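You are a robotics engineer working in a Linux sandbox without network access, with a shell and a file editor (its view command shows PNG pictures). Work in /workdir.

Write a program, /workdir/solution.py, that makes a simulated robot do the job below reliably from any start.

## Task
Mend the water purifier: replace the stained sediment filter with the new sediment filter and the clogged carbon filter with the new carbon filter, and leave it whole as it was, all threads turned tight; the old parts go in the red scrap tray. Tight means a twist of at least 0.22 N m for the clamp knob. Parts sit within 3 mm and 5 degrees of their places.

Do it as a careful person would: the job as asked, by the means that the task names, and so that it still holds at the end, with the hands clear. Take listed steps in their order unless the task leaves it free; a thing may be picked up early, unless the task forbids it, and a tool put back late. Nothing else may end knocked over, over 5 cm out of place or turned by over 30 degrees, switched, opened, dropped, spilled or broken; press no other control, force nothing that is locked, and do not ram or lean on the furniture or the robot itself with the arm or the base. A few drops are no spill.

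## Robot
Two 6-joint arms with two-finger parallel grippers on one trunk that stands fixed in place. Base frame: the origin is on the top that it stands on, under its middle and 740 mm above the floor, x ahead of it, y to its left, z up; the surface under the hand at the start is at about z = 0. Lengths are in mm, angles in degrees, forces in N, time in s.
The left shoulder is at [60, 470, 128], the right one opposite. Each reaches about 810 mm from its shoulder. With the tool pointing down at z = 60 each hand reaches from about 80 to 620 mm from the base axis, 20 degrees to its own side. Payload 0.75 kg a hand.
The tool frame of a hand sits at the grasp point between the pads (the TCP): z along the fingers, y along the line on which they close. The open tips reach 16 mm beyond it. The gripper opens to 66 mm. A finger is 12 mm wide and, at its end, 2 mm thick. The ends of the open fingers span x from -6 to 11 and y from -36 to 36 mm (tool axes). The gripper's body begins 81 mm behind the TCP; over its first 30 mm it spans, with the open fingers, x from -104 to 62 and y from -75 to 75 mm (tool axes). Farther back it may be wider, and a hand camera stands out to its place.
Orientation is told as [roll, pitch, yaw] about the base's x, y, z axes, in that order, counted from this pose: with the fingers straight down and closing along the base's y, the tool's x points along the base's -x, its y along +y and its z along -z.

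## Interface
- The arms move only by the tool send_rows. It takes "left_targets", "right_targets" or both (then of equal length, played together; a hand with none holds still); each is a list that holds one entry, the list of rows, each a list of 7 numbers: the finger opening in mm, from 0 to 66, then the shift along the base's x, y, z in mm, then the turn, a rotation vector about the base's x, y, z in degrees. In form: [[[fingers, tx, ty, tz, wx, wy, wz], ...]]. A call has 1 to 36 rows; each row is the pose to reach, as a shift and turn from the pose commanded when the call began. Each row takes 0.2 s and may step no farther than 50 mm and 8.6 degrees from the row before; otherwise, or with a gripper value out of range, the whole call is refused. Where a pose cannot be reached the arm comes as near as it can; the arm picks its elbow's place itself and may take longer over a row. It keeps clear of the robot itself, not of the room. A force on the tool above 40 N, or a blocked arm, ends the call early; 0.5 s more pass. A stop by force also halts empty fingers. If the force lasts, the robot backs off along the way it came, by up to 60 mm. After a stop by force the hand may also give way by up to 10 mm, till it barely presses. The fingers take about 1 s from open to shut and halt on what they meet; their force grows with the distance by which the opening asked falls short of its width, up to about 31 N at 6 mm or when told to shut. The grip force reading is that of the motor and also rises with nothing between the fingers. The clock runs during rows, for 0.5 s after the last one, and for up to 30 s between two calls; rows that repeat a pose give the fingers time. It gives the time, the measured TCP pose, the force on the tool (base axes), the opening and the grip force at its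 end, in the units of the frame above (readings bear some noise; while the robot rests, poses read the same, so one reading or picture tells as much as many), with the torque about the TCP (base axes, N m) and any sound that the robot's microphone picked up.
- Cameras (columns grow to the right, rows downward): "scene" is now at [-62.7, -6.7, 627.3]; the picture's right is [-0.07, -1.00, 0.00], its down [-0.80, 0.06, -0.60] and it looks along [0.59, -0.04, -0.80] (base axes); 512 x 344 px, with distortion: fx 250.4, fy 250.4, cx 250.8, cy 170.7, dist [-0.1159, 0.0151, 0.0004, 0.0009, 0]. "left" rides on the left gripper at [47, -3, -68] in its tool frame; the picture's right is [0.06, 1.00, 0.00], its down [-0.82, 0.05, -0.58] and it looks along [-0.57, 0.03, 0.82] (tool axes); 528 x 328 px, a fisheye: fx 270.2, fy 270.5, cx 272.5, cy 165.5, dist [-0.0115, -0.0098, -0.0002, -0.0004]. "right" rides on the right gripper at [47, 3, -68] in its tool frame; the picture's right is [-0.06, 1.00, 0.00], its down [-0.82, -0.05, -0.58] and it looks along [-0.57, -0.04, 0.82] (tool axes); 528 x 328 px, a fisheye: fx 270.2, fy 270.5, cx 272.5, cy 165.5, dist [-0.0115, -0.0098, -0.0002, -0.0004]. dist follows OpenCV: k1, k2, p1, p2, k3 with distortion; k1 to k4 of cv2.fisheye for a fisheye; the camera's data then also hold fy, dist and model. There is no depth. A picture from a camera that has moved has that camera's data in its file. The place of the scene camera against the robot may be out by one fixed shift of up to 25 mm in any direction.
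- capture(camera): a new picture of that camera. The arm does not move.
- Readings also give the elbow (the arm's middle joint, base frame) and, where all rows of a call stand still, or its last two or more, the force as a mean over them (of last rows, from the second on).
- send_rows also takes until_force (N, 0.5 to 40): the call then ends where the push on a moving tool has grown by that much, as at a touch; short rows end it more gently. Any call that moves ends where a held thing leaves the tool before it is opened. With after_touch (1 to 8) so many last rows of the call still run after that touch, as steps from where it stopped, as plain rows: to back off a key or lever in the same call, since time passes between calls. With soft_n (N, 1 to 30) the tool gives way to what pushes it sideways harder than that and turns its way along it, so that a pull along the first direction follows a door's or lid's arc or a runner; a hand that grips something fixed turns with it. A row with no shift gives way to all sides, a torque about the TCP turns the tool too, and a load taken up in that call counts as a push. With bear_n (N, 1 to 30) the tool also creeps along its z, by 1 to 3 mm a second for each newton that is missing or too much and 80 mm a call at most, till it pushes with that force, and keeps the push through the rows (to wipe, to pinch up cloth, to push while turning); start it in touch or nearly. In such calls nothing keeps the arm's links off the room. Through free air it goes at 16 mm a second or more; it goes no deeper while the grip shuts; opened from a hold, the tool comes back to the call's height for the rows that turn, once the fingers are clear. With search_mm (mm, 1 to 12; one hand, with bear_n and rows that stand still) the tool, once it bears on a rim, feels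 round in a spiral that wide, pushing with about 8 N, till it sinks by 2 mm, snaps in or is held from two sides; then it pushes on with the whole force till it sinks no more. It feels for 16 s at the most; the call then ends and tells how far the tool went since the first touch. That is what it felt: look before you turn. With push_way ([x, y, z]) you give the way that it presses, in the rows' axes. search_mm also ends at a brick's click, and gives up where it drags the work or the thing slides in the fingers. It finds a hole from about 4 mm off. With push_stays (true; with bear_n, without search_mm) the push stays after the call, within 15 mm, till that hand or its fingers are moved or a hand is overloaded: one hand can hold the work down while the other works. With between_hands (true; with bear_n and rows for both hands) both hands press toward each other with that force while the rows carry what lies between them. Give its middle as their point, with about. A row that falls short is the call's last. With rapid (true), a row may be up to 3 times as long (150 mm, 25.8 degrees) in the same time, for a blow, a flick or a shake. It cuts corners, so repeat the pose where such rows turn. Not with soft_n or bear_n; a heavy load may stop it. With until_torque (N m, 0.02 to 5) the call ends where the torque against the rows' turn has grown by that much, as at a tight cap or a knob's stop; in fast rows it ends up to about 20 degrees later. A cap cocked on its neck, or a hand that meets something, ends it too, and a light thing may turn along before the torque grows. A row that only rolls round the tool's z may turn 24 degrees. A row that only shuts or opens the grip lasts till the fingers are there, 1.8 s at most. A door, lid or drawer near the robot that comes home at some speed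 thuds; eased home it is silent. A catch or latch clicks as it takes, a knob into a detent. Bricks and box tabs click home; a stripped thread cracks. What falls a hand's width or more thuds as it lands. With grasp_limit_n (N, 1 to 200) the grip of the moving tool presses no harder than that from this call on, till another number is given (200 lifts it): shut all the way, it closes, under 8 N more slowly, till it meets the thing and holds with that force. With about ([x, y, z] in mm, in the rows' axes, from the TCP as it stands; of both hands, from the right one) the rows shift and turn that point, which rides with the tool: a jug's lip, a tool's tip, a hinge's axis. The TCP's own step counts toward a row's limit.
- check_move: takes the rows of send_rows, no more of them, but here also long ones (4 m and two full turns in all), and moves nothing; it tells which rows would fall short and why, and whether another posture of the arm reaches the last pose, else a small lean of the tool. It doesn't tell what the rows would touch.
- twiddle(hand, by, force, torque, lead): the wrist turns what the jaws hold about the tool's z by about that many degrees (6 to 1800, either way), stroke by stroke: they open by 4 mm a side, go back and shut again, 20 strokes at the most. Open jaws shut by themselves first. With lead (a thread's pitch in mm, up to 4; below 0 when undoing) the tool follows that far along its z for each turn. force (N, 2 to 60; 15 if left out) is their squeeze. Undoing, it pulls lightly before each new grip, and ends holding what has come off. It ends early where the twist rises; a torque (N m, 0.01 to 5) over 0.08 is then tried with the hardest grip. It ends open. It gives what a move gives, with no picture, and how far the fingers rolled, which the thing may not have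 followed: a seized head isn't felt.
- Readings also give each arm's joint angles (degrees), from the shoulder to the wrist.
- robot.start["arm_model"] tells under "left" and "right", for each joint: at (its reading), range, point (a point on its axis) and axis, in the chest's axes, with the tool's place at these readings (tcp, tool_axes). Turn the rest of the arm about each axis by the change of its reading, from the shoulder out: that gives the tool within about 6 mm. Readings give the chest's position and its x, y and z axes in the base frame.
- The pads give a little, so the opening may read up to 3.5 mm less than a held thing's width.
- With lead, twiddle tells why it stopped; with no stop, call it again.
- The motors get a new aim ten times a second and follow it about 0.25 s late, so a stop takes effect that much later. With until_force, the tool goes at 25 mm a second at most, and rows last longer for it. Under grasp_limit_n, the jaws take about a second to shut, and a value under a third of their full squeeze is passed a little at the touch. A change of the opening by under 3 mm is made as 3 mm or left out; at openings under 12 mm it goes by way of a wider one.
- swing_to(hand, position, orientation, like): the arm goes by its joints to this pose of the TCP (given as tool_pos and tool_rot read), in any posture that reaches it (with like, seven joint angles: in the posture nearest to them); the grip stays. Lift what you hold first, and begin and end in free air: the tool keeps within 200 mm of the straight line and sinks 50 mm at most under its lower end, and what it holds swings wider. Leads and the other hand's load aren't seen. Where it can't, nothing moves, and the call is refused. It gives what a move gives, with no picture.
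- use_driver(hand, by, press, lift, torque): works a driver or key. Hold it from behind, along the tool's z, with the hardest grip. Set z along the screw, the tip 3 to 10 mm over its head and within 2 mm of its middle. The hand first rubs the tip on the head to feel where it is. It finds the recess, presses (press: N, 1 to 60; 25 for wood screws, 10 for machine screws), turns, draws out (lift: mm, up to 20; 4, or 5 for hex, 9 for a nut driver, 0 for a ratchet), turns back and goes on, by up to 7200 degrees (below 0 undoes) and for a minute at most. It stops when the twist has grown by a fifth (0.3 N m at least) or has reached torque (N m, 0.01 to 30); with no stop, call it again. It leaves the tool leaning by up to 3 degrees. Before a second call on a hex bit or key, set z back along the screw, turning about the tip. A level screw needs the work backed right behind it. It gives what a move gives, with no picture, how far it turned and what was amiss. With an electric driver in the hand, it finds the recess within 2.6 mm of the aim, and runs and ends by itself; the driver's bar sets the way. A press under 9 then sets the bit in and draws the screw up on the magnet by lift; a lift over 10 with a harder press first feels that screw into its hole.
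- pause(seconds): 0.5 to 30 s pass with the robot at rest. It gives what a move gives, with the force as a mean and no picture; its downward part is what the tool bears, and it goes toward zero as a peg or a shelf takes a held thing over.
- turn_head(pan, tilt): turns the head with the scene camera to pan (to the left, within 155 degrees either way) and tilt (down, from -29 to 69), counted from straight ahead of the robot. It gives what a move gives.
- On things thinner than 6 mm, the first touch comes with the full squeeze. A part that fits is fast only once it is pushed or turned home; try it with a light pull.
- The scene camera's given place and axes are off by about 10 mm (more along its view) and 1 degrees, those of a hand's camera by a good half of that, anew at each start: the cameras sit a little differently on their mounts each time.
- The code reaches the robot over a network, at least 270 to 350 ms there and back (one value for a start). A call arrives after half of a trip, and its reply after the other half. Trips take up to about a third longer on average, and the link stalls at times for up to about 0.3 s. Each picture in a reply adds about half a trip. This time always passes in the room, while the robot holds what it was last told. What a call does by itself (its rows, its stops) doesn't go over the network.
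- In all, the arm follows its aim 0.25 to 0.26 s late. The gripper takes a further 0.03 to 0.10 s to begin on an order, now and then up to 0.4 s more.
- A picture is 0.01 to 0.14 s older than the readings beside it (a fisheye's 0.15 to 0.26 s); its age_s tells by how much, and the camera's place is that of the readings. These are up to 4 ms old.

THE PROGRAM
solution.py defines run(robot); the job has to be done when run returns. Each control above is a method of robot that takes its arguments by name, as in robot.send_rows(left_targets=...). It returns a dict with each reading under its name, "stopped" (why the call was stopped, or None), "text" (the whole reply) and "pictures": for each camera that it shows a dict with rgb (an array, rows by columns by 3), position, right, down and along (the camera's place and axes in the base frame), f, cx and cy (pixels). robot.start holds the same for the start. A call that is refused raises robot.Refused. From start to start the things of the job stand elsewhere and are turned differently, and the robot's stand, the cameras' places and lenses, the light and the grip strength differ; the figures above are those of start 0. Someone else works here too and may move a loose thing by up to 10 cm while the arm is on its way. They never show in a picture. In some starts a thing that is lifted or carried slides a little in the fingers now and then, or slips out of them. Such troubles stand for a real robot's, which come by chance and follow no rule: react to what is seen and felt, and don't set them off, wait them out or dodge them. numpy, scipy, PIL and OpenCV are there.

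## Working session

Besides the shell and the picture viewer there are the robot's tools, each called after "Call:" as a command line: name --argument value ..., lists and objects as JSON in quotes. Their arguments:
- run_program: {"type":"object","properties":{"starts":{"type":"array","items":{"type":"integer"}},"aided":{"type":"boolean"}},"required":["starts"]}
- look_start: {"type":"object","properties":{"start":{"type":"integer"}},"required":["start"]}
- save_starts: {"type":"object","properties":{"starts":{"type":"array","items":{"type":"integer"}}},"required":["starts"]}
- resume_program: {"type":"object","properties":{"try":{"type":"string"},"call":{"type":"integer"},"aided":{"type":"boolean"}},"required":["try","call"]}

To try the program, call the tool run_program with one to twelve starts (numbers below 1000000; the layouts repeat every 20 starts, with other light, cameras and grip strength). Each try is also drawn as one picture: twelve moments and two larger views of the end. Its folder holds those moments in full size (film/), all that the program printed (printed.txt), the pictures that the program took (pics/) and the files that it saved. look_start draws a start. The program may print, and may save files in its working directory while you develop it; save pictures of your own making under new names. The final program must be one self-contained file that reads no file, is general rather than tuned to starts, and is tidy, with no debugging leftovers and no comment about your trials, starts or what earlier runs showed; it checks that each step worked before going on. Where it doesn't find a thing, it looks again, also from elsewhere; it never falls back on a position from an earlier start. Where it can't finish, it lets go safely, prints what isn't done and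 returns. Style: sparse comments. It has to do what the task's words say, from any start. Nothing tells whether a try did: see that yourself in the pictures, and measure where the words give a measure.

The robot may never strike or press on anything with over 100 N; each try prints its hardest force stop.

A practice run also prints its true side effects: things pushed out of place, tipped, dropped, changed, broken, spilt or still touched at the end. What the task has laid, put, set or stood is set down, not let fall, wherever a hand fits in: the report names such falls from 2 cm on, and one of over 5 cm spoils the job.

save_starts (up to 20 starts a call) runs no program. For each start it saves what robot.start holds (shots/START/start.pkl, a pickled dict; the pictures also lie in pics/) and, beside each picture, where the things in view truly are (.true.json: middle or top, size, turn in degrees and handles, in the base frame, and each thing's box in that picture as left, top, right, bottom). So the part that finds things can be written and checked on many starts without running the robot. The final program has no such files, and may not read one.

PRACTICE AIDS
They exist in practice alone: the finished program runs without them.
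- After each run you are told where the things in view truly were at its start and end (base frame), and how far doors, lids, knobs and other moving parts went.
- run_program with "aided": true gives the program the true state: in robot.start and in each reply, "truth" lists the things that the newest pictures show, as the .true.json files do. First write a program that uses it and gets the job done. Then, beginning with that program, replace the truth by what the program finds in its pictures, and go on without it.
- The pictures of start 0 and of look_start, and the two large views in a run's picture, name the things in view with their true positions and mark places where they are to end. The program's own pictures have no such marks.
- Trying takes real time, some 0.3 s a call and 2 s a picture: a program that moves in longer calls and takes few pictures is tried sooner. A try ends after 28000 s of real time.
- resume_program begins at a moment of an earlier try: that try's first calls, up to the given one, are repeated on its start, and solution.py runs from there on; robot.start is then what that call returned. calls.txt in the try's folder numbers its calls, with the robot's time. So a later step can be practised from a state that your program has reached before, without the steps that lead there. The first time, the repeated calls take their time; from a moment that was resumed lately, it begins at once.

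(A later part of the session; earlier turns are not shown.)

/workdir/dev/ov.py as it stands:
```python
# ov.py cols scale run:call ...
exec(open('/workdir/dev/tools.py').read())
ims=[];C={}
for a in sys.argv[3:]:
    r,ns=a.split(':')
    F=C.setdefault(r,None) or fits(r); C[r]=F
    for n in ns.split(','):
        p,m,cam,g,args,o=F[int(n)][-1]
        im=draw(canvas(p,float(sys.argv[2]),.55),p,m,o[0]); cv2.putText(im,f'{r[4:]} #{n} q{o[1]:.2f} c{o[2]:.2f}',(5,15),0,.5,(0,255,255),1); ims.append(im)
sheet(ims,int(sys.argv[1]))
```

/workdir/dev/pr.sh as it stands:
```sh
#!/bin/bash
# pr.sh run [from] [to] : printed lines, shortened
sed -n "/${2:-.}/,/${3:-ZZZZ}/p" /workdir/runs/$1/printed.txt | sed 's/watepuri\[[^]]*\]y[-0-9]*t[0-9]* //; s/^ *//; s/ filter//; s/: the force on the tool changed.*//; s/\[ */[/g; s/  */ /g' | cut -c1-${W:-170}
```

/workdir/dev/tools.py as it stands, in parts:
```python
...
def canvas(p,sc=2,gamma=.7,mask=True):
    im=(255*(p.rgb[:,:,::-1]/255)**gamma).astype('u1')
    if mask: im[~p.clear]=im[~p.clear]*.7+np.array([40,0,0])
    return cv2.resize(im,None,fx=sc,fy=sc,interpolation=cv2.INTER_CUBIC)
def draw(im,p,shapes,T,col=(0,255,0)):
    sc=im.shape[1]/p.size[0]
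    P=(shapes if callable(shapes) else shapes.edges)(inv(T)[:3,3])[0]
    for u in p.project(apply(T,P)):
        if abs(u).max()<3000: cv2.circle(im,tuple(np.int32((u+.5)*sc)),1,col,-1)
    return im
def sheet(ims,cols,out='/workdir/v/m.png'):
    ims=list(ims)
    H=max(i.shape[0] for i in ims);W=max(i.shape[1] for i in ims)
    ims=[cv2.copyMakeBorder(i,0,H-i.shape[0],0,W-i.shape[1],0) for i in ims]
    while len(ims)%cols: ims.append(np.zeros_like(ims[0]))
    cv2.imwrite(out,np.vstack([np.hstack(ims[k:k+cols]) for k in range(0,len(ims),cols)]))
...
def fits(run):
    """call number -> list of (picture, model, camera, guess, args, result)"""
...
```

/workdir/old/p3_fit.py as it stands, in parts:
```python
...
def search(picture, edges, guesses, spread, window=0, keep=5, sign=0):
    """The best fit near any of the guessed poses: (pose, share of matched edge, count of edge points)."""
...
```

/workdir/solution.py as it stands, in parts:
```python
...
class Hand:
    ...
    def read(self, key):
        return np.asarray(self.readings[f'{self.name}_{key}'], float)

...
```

Call:
run_program --starts '[3,4,7,8]' --aided true

```text
start 3: the program crashed; ended at 661 s after 246 calls; force stops 0; side effects: none; picture: runs/026_start3/film.png
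truly, at the start (base frame, mm): water purifier middle [336.0, 4.0, 83.0], turned -137.0 degrees; new sediment filter middle [381.0, 331.0, 54.0], turned -111.0 degrees; new carbon filter middle [374.0, 255.0, 54.0], turned -89.0 degrees; membrane filter middle [354.0, -31.0, 76.0], turned -137.0 degrees; purifier cover middle [356.0, 23.0, 164.0], turned -137.0 degrees; stained sediment filter middle [358.0, 76.0, 76.0], turned -137.0 degrees; clogged carbon filter middle [302.0, 24.0, 76.0], turned -137.0 degrees; scrap top [364.0, -238.0, 4.0], turned -112.0 degrees; purple spares tray middle [373.0, 291.0, 7.0], turned -89.0 degrees; red scrap tray middle [364.0, -238.0, 15.0], turned -112.0 degrees; purifier leaflet middle [600.0, 92.0, 133.0], turned -94.0 degrees
truly, at the end (base frame, mm): water purifier middle [336.0, 4.0, 83.0], turned -137.0 degrees; new sediment filter middle [358.0, 76.0, 76.0], turned -155.0 degrees; new carbon filter middle [374.0, 255.0, 54.0], turned -89.0 degrees; membrane filter middle [354.0, -31.0, 76.0], turned -137.0 degrees; mineral filter middle [410.0, 21.0, 76.0], turned -137.0 degrees; filter head middle [164.0, 245.0, 17.0], turned -172.0 degrees; purifier cover middle [13.0, -215.0, 39.0], turned -88.0 degrees; clamp knob middle [21.0, 200.0, 11.0], turned 107.0 degrees; stained sediment filter middle [400.0, -223.0, 54.0], turned -177.0 degrees; clogged carbon filter middle [302.0, 24.0, 76.0], turned -134.0 degrees; scrap top [365.0, -238.0, 4.0], turned -112.0 degrees; purifier leaflet middle [600.0, 92.0, 133.0], turned -94.0 degrees; red scrap tray middle [365.0, -238.0, 15.0], turned -112.0 degrees; purple spares tray middle [373.0, 291.0, 7.0], turned -89.0 degrees; blue shorts middle [511.0, 528.0, 34.0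], its own corners (two of the hem, then the upper outer ends) [[521.0, 574.0, 1.0], [392.0, 565.0, 1.0], [393.0, 460.0, 6.0], [541.0, 435.0, 2.0]], the middle of its top edge [435.0, 508.0, 1.0], 18% lying open
32, in discard
    hand = self.fetch(old, self.scrap_place(self.best_hand(old, self.scrap.pose)))
  File "solution.py", line 1222, in fetch
    self.take(hand, thing, goal)
    ~~~~~~~~~^^^^^^^^^^^^^^^^^^^
  File "solution.py", line 1210, in take
    self.pick(hand, thing, 32 if socket is not None else 25, self.approach(hand, thing, goal)[2])
    ~~~~~~~~~^^^^^^^^^^^^^^^^^^^^^^^^^^^^^^^^^^^^^^^^^^^^^^^^^^^^^^^^^^^^^^^^^^^^^^^^^^^^^^^^^^^^
  File "solution.py", line 1036, in pick
    self.lift(hand, rise)
    ~~~~~~~~~^^^^^^^^^^^^
  File "solution.py", line 1425, in g
    o=f(j,h,*a,**k); show(h,name+(' %.1f'%o if isinstance(o,float) else '')); return o
  File "solution.py", line 987, in lift
    hand.go(shifted(hand.pose, Z * by), 7)
    ~~~~~~~^^^^^^^^^^^^^^^^^^^^^^^^^^^^^^^
  File "solution.py", line 713, in go
    reply = self.send(path[:36], **options)
  File "solution.py", line 684, in send
    raise Slipped(f'the {self.held.name} slipped out of the fingers')
<run_path>.Slipped: the clogged carbon filter slipped out of the fingers

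During handling of the above exception, another exception occurred:

Traceback (most recent call last):
  File "solution.py", line 1464, in run
    job.robot.pause(seconds=2); job.scene(); [h.picture() for h in job.hands.values()]; print(SPY.tr('')); return
                                                                                              ~~~~~~^^^^
  File "solution.py", line 1394, in tr
    return ' '.join(f"{n.split()[0][:4]}{n.split()[1][:4]}{[int(v) for v in t['centre']]}y{t.get('yaw'):.0f}t{t.get('tilt')}" for n,t in s.truth.items() if any(k in n for k in names) and 'centre' in t)
           ~~~~~~~~^^^^^^^^^^^^^^^^^^^^^^^^^^^^^^^^^^^^^^^^^^^^^^^^^^^^^^^^^^^^^^^^^^^^^^^^^^^^^^^^^^^^^^^^^^^^^^^^^^^^^^^^^^^^^^^^^^^^^^^^^^^^^^^^^^^^^^^^^^^^^^^^^^^^^^^^^^^^^^^^^^^^^^^^^^^^^^^^^^^^^^
  File "solution.py", line 1394, in <genexpr>
    return ' '.join(f"{n.split()[0][:4]}{n.split()[1][:4]}{[int(v) for v in t['centre']]}y{t.get('yaw'):.0f}t{t.get('tilt')}" for n,t in s.truth.items() if any(k in n for k in names) and 'centre' in t)
                                                                                          ^^^^^^^^^^^^^^^^^^
TypeError: unsupported format string passed to NoneType.__format__

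start 4: the program ran to its end; ended at 253 s after 101 calls; force stops 0; side effects: wp knob is still touched; picture: runs/026_start4/film.png
truly, at the start (base frame, mm): water purifier middle [289.0, 56.0, 83.0], turned -82.0 degrees; new sediment filter middle [285.0, 332.0, 54.0], turned -94.0 degrees; new carbon filter middle [281.0, 261.0, 54.0], turned -94.0 degrees; membrane filter middle [328.0, 52.0, 76.0], turned -82.0 degrees; mineral filter middle [318.0, 127.0, 76.0], turned -82.0 degrees; filter head middle [285.0, 84.0, 135.0], turned -82.0 degrees; purifier cover middle [285.0, 84.0, 164.0], turned -82.0 degrees; stained sediment filter middle [242.0, 116.0, 76.0], turned -82.0 degrees; clogged carbon filter middle [253.0, 41.0, 76.0], turned -82.0 degrees; scrap top [226.0, -266.0, 4.0], turned -82.0 degrees; purple spares tray middle [283.0, 296.0, 7.0], turned -94.0 degrees; red scrap tray middle [226.0, -266.0, 15.0], turned -82.0 degrees; blue shorts middle [411.0, 528.0, 34.0], its own corners (two of the hem, then the upper outer ends) [[421.0, 574.0, 1.0], [292.0, 565.0, 1.0], [293.0, 461.0, 6.0], [441.0, 435.0, 2.0]], the middle of its top edge [335.0, 508.0, 1.0], 18% lying open; purifier leaflet middle [504.0, -56.0, 133.0], turned -89.0 degrees
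truly, at the end (base frame, mm): water purifier middle [289.0, 59.0, 83.0], turned -79.0 degrees; new sediment filter middle [285.0, 332.0, 54.0], turned -94.0 degrees; new carbon filter middle [281.0, 261.0, 54.0], turned -94.0 degrees; mineral filter middle [314.0, 131.0, 76.0], turned -79.0 degrees; filter head middle [284.0, 86.0, 136.0], turned -79.0 degrees; purifier cover middle [19.0, -181.0, 39.0], turned -107.0 degrees; clamp knob middle [284.0, 86.0, 170.0], turned -31.0 degrees; stained sediment filter middle [239.0, 116.0, 76.0], turned -79.0 degrees; clogged carbon filter middle [254.0, 42.0, 76.0], turned -79.0 degrees; scrap top [226.0, -266.0, 4.0], turned -82.0 degrees; purple spares tray middle [283.0, 296.0, 7.0], turned -94.0 degrees; purifier leaflet middle [504.0, -56.0, 133.0], turned -89.0 degrees; red scrap tray middle [226.0, -266.0, 15.0], turned -82.0 degrees
........................................................................................................................................................................................................................................................................................................................................................................................................................................................................................................................................................................................................................................................................................................................................................................................................................................................................................................................................................................................................................................................................................................................................................................................................................................................................................................................................................................................................................................................................................................................................................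...........................................................................................................................................................................................................................................................................................................................................................................................................................................................................................................................................................................................................................................................................................................................................................................................................................................................................................................................................................................................................................................

start 7: the program crashed; ended at 1318 s after 485 calls; force stops 0; side effects: none; picture: runs/026_start7/film.png
truly, at the start (base frame, mm): water purifier middle [283.0, -64.0, 83.0], turned -55.0 degrees; new sediment filter middle [376.0, 289.0, 54.0], turned -86.0 degrees; new carbon filter middle [360.0, 218.0, 54.0], turned -52.0 degrees; mineral filter middle [276.0, 12.0, 76.0], turned -55.0 degrees; purifier cover middle [267.0, -41.0, 164.0], turned -55.0 degrees; stained sediment filter middle [214.0, -32.0, 76.0], turned -55.0 degrees; clogged carbon filter middle [258.0, -94.0, 76.0], turned -55.0 degrees; scrap top [375.0, -345.0, 4.0], turned -80.0 degrees; blue shorts middle [511.0, 478.0, 34.0], its own corners (two of the hem, then the upper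 outer ends) [[521.0, 524.0, 1.0], [392.0, 515.0, 1.0], [393.0, 410.0, 6.0], [541.0, 385.0, 2.0]], the middle of its top edge [435.0, 458.0, 1.0], 18% lying open; red scrap tray middle [375.0, -345.0, 15.0], turned -80.0 degrees; purple spares tray middle [379.0, 253.0, 7.0], turned -86.0 degrees; purifier leaflet middle [589.0, -97.0, 133.0], turned -87.0 degrees
truly, at the end (base frame, mm): water purifier middle [283.0, -64.0, 83.0], turned -55.0 degrees; new sediment filter middle [214.0, -32.0, 76.0], turned -54.0 degrees; new carbon filter middle [257.0, -95.0, 76.0], turned -96.0 degrees; mineral filter middle [276.0, 12.0, 76.0], turned -55.0 degrees; filter head middle [267.0, -40.0, 136.0], turned -54.0 degrees; purifier cover middle [14.0, 213.0, 39.0], turned -97.0 degrees; clamp knob middle [267.0, -41.0, 163.0], turned 149.0 degrees; stained sediment filter middle [398.0, -313.0, 54.0], turned -24.0 degrees; clogged carbon filter middle [351.0, -377.0, 54.0], turned -69.0 degrees; scrap top [375.0, -345.0, 4.0], turned -80.0 degrees; purifier leaflet middle [589.0, -97.0, 133.0], turned -87.0 degrees; purple spares tray middle [379.0, 253.0, 7.0], turned -86.0 degrees; red scrap tray middle [375.0, -345.0, 15.0], turned -80.0 degrees; blue shorts middle [511.0, 478.0, 34.0], its own corners (two of the hem, then the upper outer ends) [[521.0, 524.0, 1.0], [392.0, 515.0, 1.0], [393.0, 410.0, 6.0], [541.0, 385.0, 2.0]], the middle of its top edge [435.0, 458.0, 1.0], 18% lying open
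...................................................................................................................................................................................................................................................................................................................................................................................................................................................................................................................................
Traceback (most recent call last):
  File "solution.py", line 1460, in run
    try: step(); break
         ~~~~^^
  File "solution.py", line 1336, in tighten
    height = (self.take_knob(hand, -SWEEP / 2) + parts[self.knob][2, 3] - KNOB_SEAT[2]) / 2
              ~~~~~~~~~~~~~~^^^^^^^^^^^^^^^^^^
  File "solution.py", line 1132, in take_knob
    height = self.knob_height(hand)
  File "solution.py", line 1122, in knob_height
    raise Trouble('the clamp knob cannot be made out')
<run_path>.Trouble: the clamp knob cannot be made out

During handling of the above exception, another exception occurred:

Traceback (most recent call last):
  File "solution.py", line 1464, in run
    job.robot.pause(seconds=2); job.scene(); [h.picture() for h in job.hands.values()]; print(SPY.tr('')); return
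                                                                                              ~~~~~~^^^^
  File "solution.py", line 1394, in tr
    return ' '.join(f"{n.split()[0][:4]}{n.split()[1][:4]}{[int(v) for v in t['centre']]}y{t.get('yaw'):.0f}t{t.get('tilt')}" for n,t in s.truth.items() if any(k in n for k in names) and 'centre' in t)
           ~~~~~~~~^^^^^^^^^^^^^^^^^^^^^^^^^^^^^^^^^^^^^^^^^^^^^^^^^^^^^^^^^^^^^^^^^^^^^^^^^^^^^^^^^^^^^^^^^^^^^^^^^^^^^^^^^^^^^^^^^^^^^^^^^^^^^^^^^^^^^^^^^^^^^^^^^^^^^^^^^^^^^^^^^^^^^^^^^^^^^^^^^^^^^^
  File "solution.py", line 1394, in <genexpr>
    return ' '.join(f"{n.split()[0][:4]}{n.split()[1][:4]}{[int(v) for v in t['centre']]}y{t.get('yaw'):.0f}t{t.get('tilt')}" for n,t in s.truth.items() if any(k in n for k in names) and 'centre' in t)
                                                                                          ^^^^^^^^^^^^^^^^^^
TypeError: unsupported format string passed to NoneType.__format__

start 8: the program ran to its end; ended at 1109 s after 408 calls; force stops 0; side effects: none; picture: runs/026_start8/film.png
truly, at the start (base frame, mm): water purifier middle [231.0, -2.0, 83.0], turned -42.0 degrees; new sediment filter middle [338.0, 330.0, 54.0], turned -77.0 degrees; new carbon filter middle [369.0, 257.0, 54.0], turned -73.0 degrees; membrane filter middle [265.0, 19.0, 76.0], turned -42.0 degrees; mineral filter middle [208.0, 70.0, 76.0], turned -42.0 degrees; purifier cover middle [211.0, 17.0, 164.0], turned -42.0 degrees; stained sediment filter middle [157.0, 14.0, 76.0], turned -42.0 degrees; clogged carbon filter middle [213.0, -37.0, 76.0], turned -42.0 degrees; scrap top [462.0, -217.0, 4.0], turned -91.0 degrees; purple spares tray middle [359.0, 292.0, 7.0], turned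 -73.0 degrees; red scrap tray middle [462.0, -217.0, 15.0], turned -91.0 degrees; purifier leaflet middle [609.0, 93.0, 133.0], turned -85.0 degrees
truly, at the end (base frame, mm): water purifier middle [231.0, -2.0, 83.0], turned -42.0 degrees; new sediment filter middle [157.0, 15.0, 76.0], turned 172.0 degrees; new carbon filter middle [213.0, -37.0, 76.0], turned -82.0 degrees; membrane filter middle [265.0, 18.0, 76.0], turned -43.0 degrees; mineral filter middle [209.0, 70.0, 76.0], turned -43.0 degrees; filter head middle [211.0, 17.0, 135.0], turned -44.0 degrees; purifier cover middle [211.0, 17.0, 164.0], turned -45.0 degrees; clamp knob middle [211.0, 16.0, 162.0], turned -160.0 degrees; stained sediment filter middle [490.0, -192.0, 54.0], turned -13.0 degrees; clogged carbon filter middle [439.0, -246.0, 54.0], turned -52.0 degrees; scrap top [462.0, -217.0, 4.0], turned -91.0 degrees; purple spares tray middle [359.0, 292.0, 7.0], turned -73.0 degrees; blue shorts middle [511.0, 528.0, 34.0], its own corners (two of the hem, then the upper outer ends) [[521.0, 574.0, 1.0], [392.0, 565.0, 1.0], [393.0, 460.0, 6.0], [541.0, 435.0, 2.0]], the middle of its top edge [435.0, 508.0, 1.0], 18% lying open; red scrap tray middle [462.0, -217.0, 15.0], turned -91.0 degrees
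................................................................................................................................................................................................................................................................................................................................................................................................................................................................................................................................................................................................................................................................................................................................................................................................................................................................................................................................................................................................................................................................................................................................................................................................................................................................................................................................................................................................................................................................................................................................................................................................................................................................................................................................................................................................................................................................................................................................................................................................................................................................................................................................................................................................................................................................................................................................................................................................................................................................................................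...................................................................................................
```

```bash
cd /workdir; sed -i "s/y{t.get('yaw'):.0f}t/y{t.get('yaw') or 0:.0f}t/" dev/dbg.py; sed -i 's/| cut -c1/| grep -v "^\\.\\.\\.\\.\\." | cut -c1/' dev/pr.sh; dev/pr.sh 026_start4 "== s1" | sed 's/filthead\[[^]]*\]y[-0-9]*t[0-9]* //' | tail -32; echo; dev/pr.sh 026_start7 "== s10" | sed 's/filthead\[[^]]*\]y[-0-9]*t[0-9]* //' | grep -v "^look.*ok" | head -40
```

```text
look #44 l purifier ok q0.78 c1.00 0.4s [275.5 78.4] y7.4 d [-0. -0.8] skew [-3.3 0.8] rise -1.1 clamknob[285, 84, 162]y-82t0
close_in #44 t114 left [277.2 76.5 172.2] z [0.1 0. -57.3] q6 0.1 F [-0.3 -0.1 -0.4] Tz -0.05 w 54.1
look #46 l purifier ok q0.79 c1.00 0.4s [281.2 76.3] y7.6 d [5.7 -2.1] skew [-2.4 -0.2] rise -1.1 clamknob[285, 84, 162]y-82t0
height 0.7358978318812934
look #51 l purifier ok q0.80 c1.00 0.3s [280.7 76.3] y7.6 d [-0.4 0. ] skew [-2.4 -0.2] rise -1.2 clamknob[285, 84, 164]y-112t0
height 1.7384177269564038
look #56 l purifier ok q0.79 c1.00 0.3s [279.9 76.6] y7.7 d [-0.9 0.2] skew [-2.5 -0. ] rise -1.3 clamknob[285, 84, 165]y-143t0
height 2.5603244511465464
look #61 l purifier ok q0.77 c1.00 0.3s [278.9 76.7] y7.7 d [-1. 0.1] skew [-2.7 0.1] rise -1.2 clamknob[285, 84, 166]y-176t0
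height 3.5016501186425346
look #66 l purifier ok q0.76 c1.00 0.4s [278.6 76.8] y7.7 d [-0.3 0.1] skew [-2.8 0.2] rise -1.4 clamknob[285, 84, 167]y156t0
look #69 l purifier ok q0.76 c1.00 0.3s [278.6 77. ] y7.7 d [0. 0.1] skew [-2.8 0.2] rise -1.4 clamknob[285, 84, 167]y156t0
height 4.562234875670318
look #74 l purifier ok q0.77 c1.00 0.3s [278.6 76.8] y7.7 d [-0.1 -0.1] skew [-2.8 0.2] rise -1.4 clamknob[285, 84, 168]y126t0
height 5.662787220988524
look #79 l purifier ok q0.76 c1.00 0.3s [278.4 77.1] y7.7 d [-0.2 0.2] skew [-2.8 0.3] rise -1.5 clamknob[285, 84, 169]y94t0
height 6.63281485894827
look #84 l purifier ok q0.76 c1.00 0.3s [279. 77.4] y7.7 d [0.6 0.3] skew [-2.7 0.2] rise -1.4 clamknob[285, 84, 170]y63t0
height 7.513809420206418
inspect #88 clamp knob ok [0.9 -0.1 16.5] axis [-0.7 -0.2] at [278.2 77.8 162.3] y7.8 clamknob[285, 84, 174]y32t1
look #88 l purifier ok q0.77 c1.00 0.7s [279.2 75. ] y7.8 d [0.2 -2.4] skew [-2.8 -0.2] rise -1.6 clamknob[285, 84, 174]y32t1
gap 10.134759749860478 rose 3.6212414324582767
look #92 l purifier ok q0.79 c1.00 0.3s [280.8 76. ] y7.6 d [1.6 0.9] skew [-2.5 -0.2] rise -0.8 clamknob[285, 84, 170]y35t0
look #94 l purifier ok q0.77 c1.00 0.3s [280.3 75.8] y7.6 d [-0.5 -0.2] skew [-2.6 -0.2] rise -1.0 clamknob[285, 84, 170]y35t0
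STOP 96 stopped in row 8 (left hand): the held thing left the tool; the commanded pose is now the measured one
height 8.255741579468937
TROUBLE unscrew the clamp knob the clamp knob slipped out of the fingers
== trouble2 done at call 97, t=249
newsedi[285, 332, 54]y-94t0 newcarb[281, 261, 54]y-94t0 minefilt[314, 131, 76]y-79t0 puricove[19, -181, 39]y-107t0 clamknob[284, 86, 170]y-31




== s10 done at call 377, t=983
height 6.734126888287329 0.162396757788319 [0.1]
height 6.391974310886585 0.11009885692761884 [0.1, np.float64(0.162396757788319)]
height 6.3032101052263885 0.13301372967088693 [0.1, np.float64(0.162396757788319), np.float64(0.11009885692761884)]
height 6.217840104498116 0.1352388666988776 [0.1, np.float64(0.162396757788319), np.float64(0.11009885692761884), np.float64(0.13301372967088693)]
height 6.0413783884369625 0.07366594867881955 [0.1, np.float64(0.162396757788319), np.float64(0.11009885692761884), np.float64(0.13301372967088693), np.float64(0.13523886
height 5.851237367562087 -0.03306186388704205 [0.1, np.float64(0.162396757788319), np.float64(0.11009885692761884), np.float64(0.13301372967088693), np.float64(0.13523886
STOP 436 stopped in row 14 (right hand): the torque grew by the amount asked; the commanded pose is now the measured on
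height 5.454443803779937 -0.10002290684588601 [0.1, np.float64(0.162396757788319), np.float64(0.11009885692761884), np.float64(0.13301372967088693), np.float64(0.13523886
height 5.1304672066634005 0.11862606261202699 [0.1, np.float64(0.162396757788319), np.float64(0.11009885692761884), np.float64(0.13301372967088693), np.float64(0.13523886
height 4.91894102044775 0.1384123026164778 [0.1, np.float64(0.162396757788319), np.float64(0.11009885692761884), np.float64(0.13301372967088693), np.float64(0.13523886669
height 4.7706232335270204 0.12079895714600813 [0.1, np.float64(0.162396757788319), np.float64(0.11009885692761884), np.float64(0.13301372967088693), np.float64(0.13523886
look #473 r purifier FAIL q0.48 c1.00 0.6s [285.2 -37.3] y-52.9 d [0. 0.] skew [-3.5 -3.8] rise -0.2 clamknob[267, -41, 163]y149t0
look #477 r purifier FAIL q0.49 c1.00 0.5s [289.8 -42.4] y-57.2 d [0. 0.] skew [-5. -3.2] rise 2.0 clamknob[267, -41, 163]y149t0
look #477 r purifier FAIL q0.49 c1.00 11.9s [289.8 -42.4] y-57.2 d [0. 0.] skew [-5. -3.2] rise 2.0 clamknob[267, -41, 163]y149t0
TROUBLE tighten the clamp knob the clamp knob cannot be made out
== trouble11 done at call 477, t=1287
look #481 r purifier FAIL q0.48 c1.00 0.6s [289.8 -42.4] y-57.2 d [0. 0.] skew [-5. -3.2] rise 2.0 clamknob[267, -41, 163]y149t0
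look #481 r purifier FAIL q0.48 c1.00 9.1s [289.8 -42.4] y-57.2 d [0. 0.] skew [-5. -3.2] rise 2.0 clamknob[267, -41, 163]y149t0
TROUBLE tighten the clamp knob the clamp knob cannot be made out
== trouble11 done at call 481, t=1304



Traceback (most recent call last):
File "solution.py", line 1460, in run
try: step(); break
~~~~^^
File "solution.py", line 1336, in tighten
height = (self.take_knob(hand, -SWEEP / 2) + parts[self.knob][2, 3] - KNOB_SEAT[2]) / 2
~~~~~~~~~~~~~~^^^^^^^^^^^^^^^^^^
File "solution.py", line 1132, in take_knob
height = self.knob_height(hand)
File "solution.py", line 1122, in knob_height
raise Trouble('the clamp knob cannot be made out')
<run_path>.Trouble: the clamp knob cannot be made out

During handling of the above exception, another exception occurred:

Traceback (most recent call last):
```

```bash
cd /workdir; dev/pr.sh 026_start7 "== s9" | sed 's/filthead\[[^]]*\]y[-0-9]*t[0-9]* //' | grep "^look" | sed -n '8,45p' | cut -c1-150; python3 dev/ov.py 3 1 026_start7:379,391,412,433,462,473
```

```text
look #388 r purifier ok q0.69 c1.00 1.1s [272.8 -39. ] y-54.7 d [-2.5 2.1] skew [-0.6 -2.1] rise -2.4 clamknob[267, -41, 169]y-68t0
look #394 r purifier ok q0.64 c1.00 0.5s [275.8 -39.7] y-54.6 d [3. -0.7] skew [-1.3 -2.3] rise -2.6 clamknob[267, -41, 169]y-68t0
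look #397 r purifier ok q0.62 c1.00 0.5s [274.5 -42.2] y-56.5 d [-1.3 -2.4] skew [-1.4 -1.6] rise -1.6 clamknob[267, -41, 169]y-68t0
look #402 r purifier ok q0.66 c1.00 0.9s [273. -40.1] y-54.5 d [-1.5 2.1] skew [-0.7 -1.9] rise -2.3 clamknob[267, -41, 168]y-34t0
look #408 r purifier ok q0.55 c1.00 0.6s [274.1 -42.6] y-58.0 d [1.1 -2.6] skew [-1.4 -1.5] rise -0.1 clamknob[267, -41, 168]y-34t0
look #413 r purifier ok q0.54 c0.97 0.5s [277.5 -41.3] y-55.7 d [3.3 1.3] skew [-2.1 -2.5] rise 0.7 clamknob[267, -41, 167]y2t0
look #418 r purifier ok q0.56 c1.00 0.6s [280.3 -40.5] y-54.9 d [2.8 0.8] skew [-2.7 -2.9] rise 0.7 clamknob[267, -41, 167]y-8t0
look #423 r purifier ok q0.57 c1.00 0.6s [279.5 -40.9] y-55.1 d [-0.7 -0.3] skew [-2.5 -2.7] rise 0.3 clamknob[267, -41, 167]y-8t0
look #428 r purifier ok q0.56 c0.99 0.5s [282.7 -38.2] y-53.4 d [3.2 2.7] skew [-2.9 -3.6] rise -0.9 clamknob[267, -41, 167]y-8t0
look #434 r purifier ok q0.51 c1.00 0.4s [282.9 -41.2] y-55.8 d [0.2 -3.1] skew [-3.3 -2.9] rise -0.1 clamknob[267, -41, 167]y-8t0
look #439 r purifier ok q0.52 c1.00 0.5s [283.6 -44.1] y-53.5 d [0.6 -2.9] skew [-3.3 -1.5] rise -3.0 clamknob[267, -41, 166]y97t0
look #444 r purifier ok q0.55 c1.00 0.4s [283.3 -43.7] y-56.6 d [-0.3 0.4] skew [-3.7 -2.2] rise -0.2 clamknob[267, -41, 166]y97t0
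look #446 r purifier ok q0.55 c1.00 0.5s [283.6 -42.8] y-56.3 d [0.3 0.8] skew [-3.7 -2.4] rise 0.2 clamknob[267, -41, 166]y97t0
look #451 r purifier ok q0.56 c1.00 0.9s [279.8 -38.8] y-54.3 d [-3.8 4. ] skew [-2.4 -2.9] rise 0.1 clamknob[267, -41, 164]y132t0
look #457 r purifier ok q0.56 c1.00 0.6s [284.7 -42.2] y-56.4 d [4.9 -3.4] skew [-3.9 -2.8] rise 0.6 clamknob[267, -41, 164]y132t0
look #462 r purifier ok q0.53 c1.00 0.3s [282.7 -39.1] y-54.3 d [-2. 3.1] skew [-3.2 -3.3] rise 1.3 clamknob[267, -41, 163]y159t0
look #467 r purifier ok q0.52 c1.00 0.4s [285.2 -37.3] y-52.9 d [2.4 1.9] skew [-3.5 -3.8] rise -0.2 clamknob[267, -41, 163]y149t0
look #473 r purifier FAIL q0.48 c1.00 0.6s [285.2 -37.3] y-52.9 d [0. 0.] skew [-3.5 -3.8] rise -0.2 clamknob[267, -41, 163]y149t0
look #473 r purifier ok q0.50 c1.00 10.3s [289.8 -42.4] y-57.2 d [4.6 -5.1] skew [-5. -3.2] rise 2.0 clamknob[267, -41, 163]y149t0
look #477 r purifier FAIL q0.49 c1.00 0.5s [289.8 -42.4] y-57.2 d [0. 0.] skew [-5. -3.2] rise 2.0 clamknob[267, -41, 163]y149t0
look #477 r purifier FAIL q0.49 c1.00 11.9s [289.8 -42.4] y-57.2 d [0. 0.] skew [-5. -3.2] rise 2.0 clamknob[267, -41, 163]y149t0
look #481 r purifier FAIL q0.48 c1.00 0.6s [289.8 -42.4] y-57.2 d [0. 0.] skew [-5. -3.2] rise 2.0 clamknob[267, -41, 163]y149t0
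look #481 r purifier FAIL q0.48 c1.00 9.1s [289.8 -42.4] y-57.2 d [0. 0.] skew [-5. -3.2] rise 2.0 clamknob[267, -41, 163]y149t0Traceback (most recent call last):
  File "/workdir/dev/ov.py", line 8, in <module>
    p,m,cam,g,args,o=F[int(n)][-1]
                     ~^^^^^^^^
KeyError: 391
```

```bash
cd /workdir; python3 dev/ov.py 3 1 026_start7:388,397,413,434,462,473
```

```text
(no output)
```

View /workdir/v/m.png

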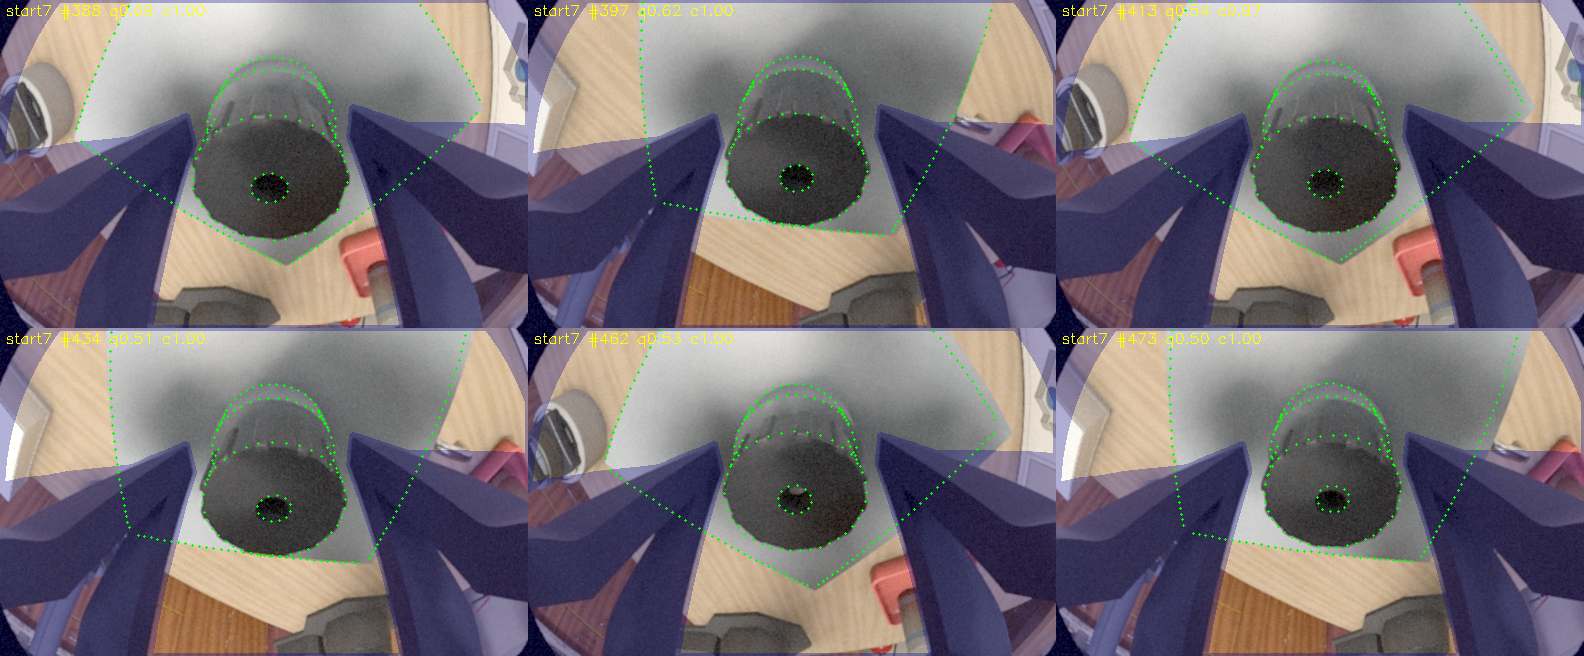

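```bash
cd /workdir; cat > dev/calls.py <<'E'
import pickle,sys,numpy as np,re
np.set_printoptions(precision=1,suppress=True,linewidth=200)
run,a,b=sys.argv[1],int(sys.argv[2]),int(sys.argv[3])
L=pickle.load(open(f'/workdir/runs/{run}/log.pkl','rb'))
n0=re.search(r'CALL0=(\d+)',open(f'/workdir/runs/{run}/solution.py').read()); n0=int(n0[1]) if n0 else 0
for i,(n,k,o) in enumerate(L,n0+1):
    if a<=i<=b:
        if n!='send_rows': print(i,n,*k.values()); continue
        h='left' if 'left_targets' in k else 'right'; r=np.array(k[h+'_targets'][0])
        print(i,h[0],len(r),r[-1],*[f'{x[:6]}={v}' for x,v in k.items() if 'targ' not in x and 'way' not in x],'->',np.array(o[h+'_tool_pos']),'q456',np.array(o[h+'_joint angles'])[4:],'F',np.array(o[h+'_contact_force']),'T%.2f'%o[h+'_torque'][2],'w',o[h+'_gripper_width'],(o['stopped'] or '')[:70],[l[:200] for l in o['text'].split('\n') if ':' not in l[:45] and l.strip()] or '')
E
python3 dev/calls.py 026_start7 386 437 | grep -v capture | cut -c1-260
```

```text
386 r 3 [52.  0.  0.  0. -0.  0. -0.] -> [267.9 -44.5 174.5] q456 [  1.2  89.6 164.6] F [2.5 4.5 2.5] T0.01 w 51.8  ["right joints allow a turn about the tool's z of: [10.0, -340.0]"]
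387 r 2 [52.   0.   0.   0.   0.  -0.   0.4] -> [267.2 -45.7 170.1] q456 [  1.3  89.1 164.6] F [-0.8 -1.1  1.6] T0.00 w 51.8  ["right joints allow a turn about the tool's z of: [10.0, -340.0]"]
389 r 36 [ 52.    0.4   0.7   3.3   4.2  -0.7 199.2] -> [267.9 -48.2 169.1] q456 [  0.7  90.2 -33.8] F [-2.  -3.9  0.4] T-0.07 w 51.8  ["right joints allow a turn about the tool's z of: [210.0, -140.0]"]
390 r 36 [ 52.   -2.3   7.5   5.4   2.8   0.4 131.5] -> [267.7 -41.4 171.5] q456 [   1.2   92.4 -165.6] F [ 0.1 -0.9 -0.4] T0.10 w 51.8  ["right joints allow a turn about the tool's z of: [340.0, -10.0]"]
391 r 5 [52.   0.2 -3.2  4.   0.2 -0.8 -0.5] -> [267.6 -41.4 171.6] q456 [   1.    92.2 -165. ] F [ 2.2  3.7 -0.8] T0.02 w 51.8  ["right joints allow a turn about the tool's z of: [340.0, -10.0]"]
392 r 15 [52.   0.3 -3.2  3.9  0.1 -0.5  0. ] -> [266.  -43.2 177.2] q456 [   0.4   91.8 -165.1] F [3.5 8.3 2.4] T-0.04 w 51.8  ["right joints allow a turn about the tool's z of: [340.0, -10.0]"]
393 r 14 [52.   1.9 -1.4 -1.7 -0.2  0.4 -0.4] -> [266.8 -46.3 177.5] q456 [   0.8   92.5 -164.9] F [-1.3  0.3 -1.5] T-0.04 w 51.8  ["right joints allow a turn about the tool's z of: [340.0, -10.0]"]
395 r 14 [52.   1.6  1.5 -1.7  0.2  0.4 -0.1] -> [269.3 -44.8 177.4] q456 [   1.1   92.3 -165.2] F [-1.6 -2.7 -1.6] T-0.07 w 51.8  ["right joints allow a turn about the tool's z of: [340.0, -10.0]"]
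396 r 14 [52.  -0.9 -0.  -1.6 -0.2  0.4 -0.1] -> [268.4 -44.6 176.2] q456 [   1.3   92.4 -164.7] F [-0.3 -1.1 -0.2] T-0.04 w 51.8  ["right joints allow a turn about the tool's z of: [340.0, -10.0]"]
398 r 3 [ 0.  0.  0.  0.  0.  0. -0.] -> [269.2 -44.5 176.2] q456 [   1.2   92.2 -164.7] F [-1.4 -3.7  0. ] T-0.02 w 32.6  ["right joints allow a turn about the tool's z of: [340.0, -10.0]"]
399 r 18 [   0.     0.     0.     0.    -6.4   -0.1 -329.9] bear_n=2 until_=0.15 -> [268.1 -44.  174.3] q456 [  1.1  90.7 164.5] F [-2.5 -4.4  0.2] T0.11 w 32.2  ["right joints allow a turn about the tool's z of: [10.0, -340.0]"]
400 r 3 [52.  0.  0.  0. -0.  0. -0.] -> [268.2 -43.3 174. ] q456 [  1.2  90.5 164.5] F [2.6 5.  2.1] T0.00 w 52.4  ["right joints allow a turn about the tool's z of: [10.0, -340.0]"]
401 r 2 [52.   0.   0.   0.   0.   0.   0.5] -> [267.5 -44.9 171.3] q456 [  1.2  91.  164.5] F [-2.4 -4.  -0.1] T-0.02 w 52.4  ["right joints allow a turn about the tool's z of: [10.0, -340.0]"]
403 r 36 [ 52.    0.2   0.1   2.5   3.5   0.4 199. ] -> [270.4 -44.5 168.5] q456 [  0.5  90.4 -33.7] F [0.9 2.1 0.6] T-0.11 w 52.4  ["right joints allow a turn about the tool's z of: [210.0, -140.0]"]
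404 r 36 [ 52.   -4.9   3.5   5.9   2.8   0.2 131.4] -> [265.4 -43.4 176.2] q456 [   1.7   92.6 -165.7] F [-1.  -5.4 -1.4] T0.08 w 52.4  ["right joints allow a turn about the tool's z of: [340.0, -10.0]"]
405 r 5 [52.   2.4 -1.4 -0.7 -0.  -1.  -0.6] -> [267.7 -43.2 174.1] q456 [   1.    91.8 -165.1] F [-0.3 -1.6 -1.1] T0.07 w 52.4  ["right joints allow a turn about the tool's z of: [340.0, -10.0]"]
406 r 14 [52.   0.1 -1.6  1.4 -0.1 -0.2 -0.2] -> [266.  -43.  172.5] q456 [   0.7   91.6 -164.7] F [2.5 6.4 0.3] T0.01 w 52.4  ["right joints allow a turn about the tool's z of: [340.0, -10.0]"]
407 r 14 [52.   1.8 -1.8  3.   0.1 -0.1  0. ] -> [268.  -45.5 175.2] q456 [   0.6   91.9 -165. ] F [ 0.1  1.7 -1.2] T0.01 w 52.4  ["right joints allow a turn about the tool's z of: [340.0, -10.0]"]
409 r 3 [ 0.  0. -0.  0. -0.  0. -0.] -> [267.6 -45.3 175.5] q456 [   0.7   91.9 -165. ] F [2.1 4.6 0.4] T0.03 w 34.6  ["right joints allow a turn about the tool's z of: [340.0, -10.0]"]
410 r 18 [   0.     0.     0.     0.    -0.5    1.5 -330. ] bear_n=2 until_=0.15 -> [267.7 -45.  174.2] q456 [  0.4  90.  164.8] F [ 3.9  5.5 11.4] T0.13 w 33.7  ["right joints allow a turn about the tool's z of: [10.0, -340.0]"]
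411 r 3 [52.  0.  0.  0. -0.  0. -0.] -> [268.1 -44.7 173.9] q456 [  0.5  89.8 164.8] F [1.6 4.6 1.4] T0.02 w 51.7  ["right joints allow a turn about the tool's z of: [10.0, -340.0]"]
412 r 2 [52.   0.   0.   0.   0.  -0.   0.2] -> [267.6 -44.8 171.1] q456 [  0.5  89.4 164.8] F [0.4 1.3 2.4] T-0.04 w 51.7  ["right joints allow a turn about the tool's z of: [10.0, -340.0]"]
414 r 3 [ 0.  0.  0. -0.  0. -0.  0.] -> [267.9 -44.8 170.5] q456 [  0.4  89.3 164.8] F [0.3 1.1 3.5] T-0.03 w 33.5  ["right joints allow a turn about the tool's z of: [10.0, -340.0]"]
415 r 18 [   0.     0.     0.     0.    -0.5    1.5 -330. ] bear_n=2 until_=0.15 -> [268.  -44.8 170.4] q456 [  0.4  89.3 174.7] F [0.6 0.4 4.3] T0.13 w 33.5  ['right hand out of reach, approached as far as the arm can: row 1 (row 1: joint 6 at its end (1 is a
416 r 3 [52.  0.  0. -0.  0.  0. -0.] -> [268.3 -44.3 170.3] q456 [  0.5  89.  174.7] F [2.9 5.2 1.5] T0.02 w 52.6  ["right joints allow a turn about the tool's z of: [0.0, -350.0]"]
417 r 2 [52.   0.   0.  -0.  -0.   0.  -9.7] -> [266.6 -46.4 171.2] q456 [  0.6  90.2 175.2] F [-4.1 -8.3 -2.8] T0.08 w 52.6  ['right hand out of reach, approached as far as the arm can: row 1 (row 1: joint 6 at its end (1 is at the shoulder); short by 6.0 mm 
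419 r 3 [ 0.  0.  0.  0. -0. -0.  0.] -> [267.5 -46.4 171.5] q456 [  0.6  90.2 175.3] F [-3.9 -7.3  0.1] T0.05 w 33.5  ["right joints allow a turn about the tool's z of: [0.0, -350.0]"]
420 r 18 [   0.     0.     0.     0.    -3.8   -2.8 -330. ] bear_n=2 until_=0.15 -> [267.5 -46.3 171.5] q456 [  0.6  90.2 175.3] F [-3.5 -6.2  0.6] T0.08 w 33.5  ['right hand out of reach, approached as far as the arm can: row 1 (row 1: joint 6 at its end (1 i
421 r 3 [52.  0.  0.  0. -0. -0.  0.] -> [267.9 -45.6 171.3] q456 [  0.6  90.  175.3] F [2.9 5.8 2.4] T0.00 w 52.6  ["right joints allow a turn about the tool's z of: [0.0, -350.0]"]
422 r 2 [ 52.    0.    0.    0.   -0.1  -0.1 -10.3] -> [267.9 -45.6 171.3] q456 [  0.6  90.  175.3] F [2.1 5.3 2.2] T-0.04 w 52.6  ['right hand out of reach, approached as far as the arm can: row 1 (row 1: joint 6 at its end (1 is at the shoulder); short by 2.
424 r 3 [ 0.  0.  0. -0.  0. -0.  0.] -> [266.9 -47.4 171.4] q456 [  0.8  90.5 175.3] F [-2.3 -2.7  0.4] T-0.06 w 33.7  ["right joints allow a turn about the tool's z of: [0.0, -350.0]"]
425 r 18 [   0.     0.     0.    -0.    -3.8   -2.8 -330. ] bear_n=2 until_=0.15 -> [266.9 -47.4 171.4] q456 [  0.8  90.5 175.3] F [-1.1 -3.3  0.4] T-0.03 w 33.7  ['right hand out of reach, approached as far as the arm can: row 1 (row 1: joint 6 at its end (1 
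426 r 3 [52.  0.  0. -0. -0.  0.  0.] -> [267.  -47.3 171.5] q456 [  0.8  90.5 175.3] F [-1.8 -2.8 -1.7] T-0.07 w 51.7  ["right joints allow a turn about the tool's z of: [0.0, -350.0]"]
427 r 2 [ 52.    0.    0.   -0.   -0.1  -0.1 -10.3] -> [267.1 -47.2 171.5] q456 [  0.8  90.5 175.3] F [-1.5 -3.9 -1.4] T0.06 w 51.7  ['right hand out of reach, approached as far as the arm can: row 1 (row 1: joint 6 at its end (1 is at the shoulder); short by 
429 r 36 [ 52.    0.6   1.5   1.8   5.1   1.8 197.1] -> [270.1 -47.  173.8] q456 [  0.8  94.  -21.3] F [-3.1 -6.4 -3. ] T-0.09 w 51.7  ["right joints allow a turn about the tool's z of: [190.0, -150.0]"]
430 r 36 [ 52.   -5.2   8.   -0.8   8.8   0.8 143.1] -> [266.8 -39.5 171.4] q456 [   4.2   91.7 -165.7] F [ 1.  -1.2 -1. ] T0.08 w 51.7  ["right joints allow a turn about the tool's z of: [340.0, -10.0]"]
431 r 8 [52.   1.3 -5.1  3.2 -2.  -0.5 -0.4] -> [266.6 -44.2 176.6] q456 [   3.1   94.1 -164.9] F [-3.  -4.9 -2.6] T0.03 w 51.7  ["right joints allow a turn about the tool's z of: [340.0, -10.0]"]
432 r 14 [52.   1.5 -0.4 -2.  -0.2 -0.1  0. ] -> [267.8 -42.9 174.1] q456 [   3.    93.9 -164.9] F [-0.1 -1.   0.6] T-0.01 w 51.7  ["right joints allow a turn about the tool's z of: [340.0, -10.0]"]
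433 r 14 [52.   0.3 -1.7  0.5 -0.2 -0.1 -0. ] -> [267.6 -43.7 173. ] q456 [   2.8   93.9 -164.8] F [2.6 5.4 2.6] T-0.06 w 51.7  ["right joints allow a turn about the tool's z of: [340.0, -10.0]"]
435 r 3 [ 0.  0.  0.  0. -0. -0. -0.] -> [268.8 -44.3 172.6] q456 [   2.7   93.9 -164.8] F [3.9 7.5 3.6] T0.02 w 33.7  ["right joints allow a turn about the tool's z of: [340.0, -10.0]"]
436 r 18 [   0.     0.     0.     0.   -20.7   -8.8 -329.2] bear_n=2 until_=0.15 -> [265.7 -44.6 170.8] q456 [ 3.2 94.3 83.7] F [-1.7 -0.9  0.1] T-0.10 w 32.6 stopped in row 14 (right hand): the torque grew by the amount asked; t ["right joints allow a turn ab
437 r 3 [52.  0. -0.  0.  0. -0. -0.] -> [266.1 -44.2 170.9] q456 [ 3.2 94.1 83.1] F [1.2 3.7 2.1] T-0.06 w 52.6  ["right joints allow a turn about the tool's z of: [90.0, -250.0]"]
```

```bash
cd /workdir; python3 dev/calls.py 026_start4 83 98 | cut -c1-190; ls runs/026_start4/pics | tail -5; python3 - <<'E'
exec(open('/workdir/dev/tools.py').read())
F=fits('026_start4')
ims=[draw(canvas(F[n][-1][0],1,.5,False),F[n][-1][0],F[n][-1][1],F[n][-1][5][0]) for n in (84,88,94)]
ims.append((255*(cv2.imread(sorted(glob.glob('/workdir/runs/026_start4/pics/*left.png'))[-1])/255)**.5).astype('u1'))
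sheet(ims,2)
E
```

```text
83 l 18 [  52.     0.     0.     0.    17.6    1.6 -329.7] -> [286.9  82.2 176.4] q456 [  -2.9   86.8 -164.6] F [ 0.1  1.4 -0.5] T0.07 w 51.9  ["left joints allow a turn about the tool's z o
84 capture left
85 l 3 [ 0.  0.  0. -0.  0. -0. -0.] -> [286.5  81.9 176.6] q456 [  -3.    86.9 -164.8] F [-3.   6.1 -0.2] T0.05 w 32.8  ["left joints allow a turn about the tool's z of: [10.0, -340.0]"]
86 l 18 [  0.    0.    0.    1.1 -17.6  -1.6 329.5] -> [286.8  82.2 176.7] q456 [ -2.8  86.9 164.4] F [-0.5  2.5 -1.5] T-0.11 w 32.8  ["left joints allow a turn about the tool's z of: [340.0
87 l 5 [ 0.  0.  0. -0. -0. -0. -0.] bear_n=2 -> [286.5  82.4 180.5] q456 [ -2.8  87.8 164.5] F [-3.3  4.4 -4.1] T-0.07 w 32.8  ["left joints allow a turn about the tool's z of: [340.0, -10.
88 capture left
89 l 3 [ 0.   0.1  1.1 -3.6  0.3  0.  -0.1] -> [287.1  82.4 181.7] q456 [ -2.9  88.  164.8] F [-0.4  2.4 -0.7] T-0.04 w 32.8  ["left joints allow a turn about the tool's z of: [340.0, -10.0]
90 l 3 [52.  0.  0.  0. -0.  0.  0.] -> [287.6  82.6 181.7] q456 [ -3.1  88.  164.8] F [-0.8  1.8 -1. ] T-0.01 w 51.9  ["left joints allow a turn about the tool's z of: [340.0, -10.0]"]
91 l 18 [  52.     0.     0.     0.    17.5    3.2 -329.3] -> [287.8  82.5 180.7] q456 [  -3.2   87.8 -164.2] F [ 0.5  0.9 -0.3] T0.08 w 51.9  ["left joints allow a turn about the tool's z o
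92 capture left
93 l 15 [52.   0.1 -1.7 -6.7 -0.4  0.5 -0.5] -> [287.6  80.3 175.3] q456 [  -2.4   86.5 -165.5] F [ 1.1 -1.   2.1] T0.02 w 51.9  ["left joints allow a turn about the tool's z of: [10.0, -340
94 capture left
95 l 3 [ 0.  0.  0. -0. -0.  0. -0.] -> [287.8  80.7 175.1] q456 [  -2.4   86.6 -165.5] F [-0.6  1.3  0. ] T0.04 w 34.2  ["left joints allow a turn about the tool's z of: [10.0, -340.0]"]
96 l 18 [  0.    0.    0.    1.1 -14.5  -0.8 329.7] -> [307.9  99.3 180.5] q456 [ -4.   87.9 -26.1] F [ 1.4  3.1 -0.5] T0.07 w 0.0 stopped in row 8 (left hand): the held thing left the tool;
97 l 5 [ 0.  0.  0.  0.  0.  0. -0.] bear_n=2 -> [305.6  99.1 183.6] q456 [ -3.8  88.9 -26.1] F [-1.3  4.  -2.9] T0.06 w 0.0  ["left joints allow a turn about the tool's z of: [140.0, -200.0
98 pause 2
127_scene.png
128_left.json
128_left.png
129_right.json
129_right.png
```

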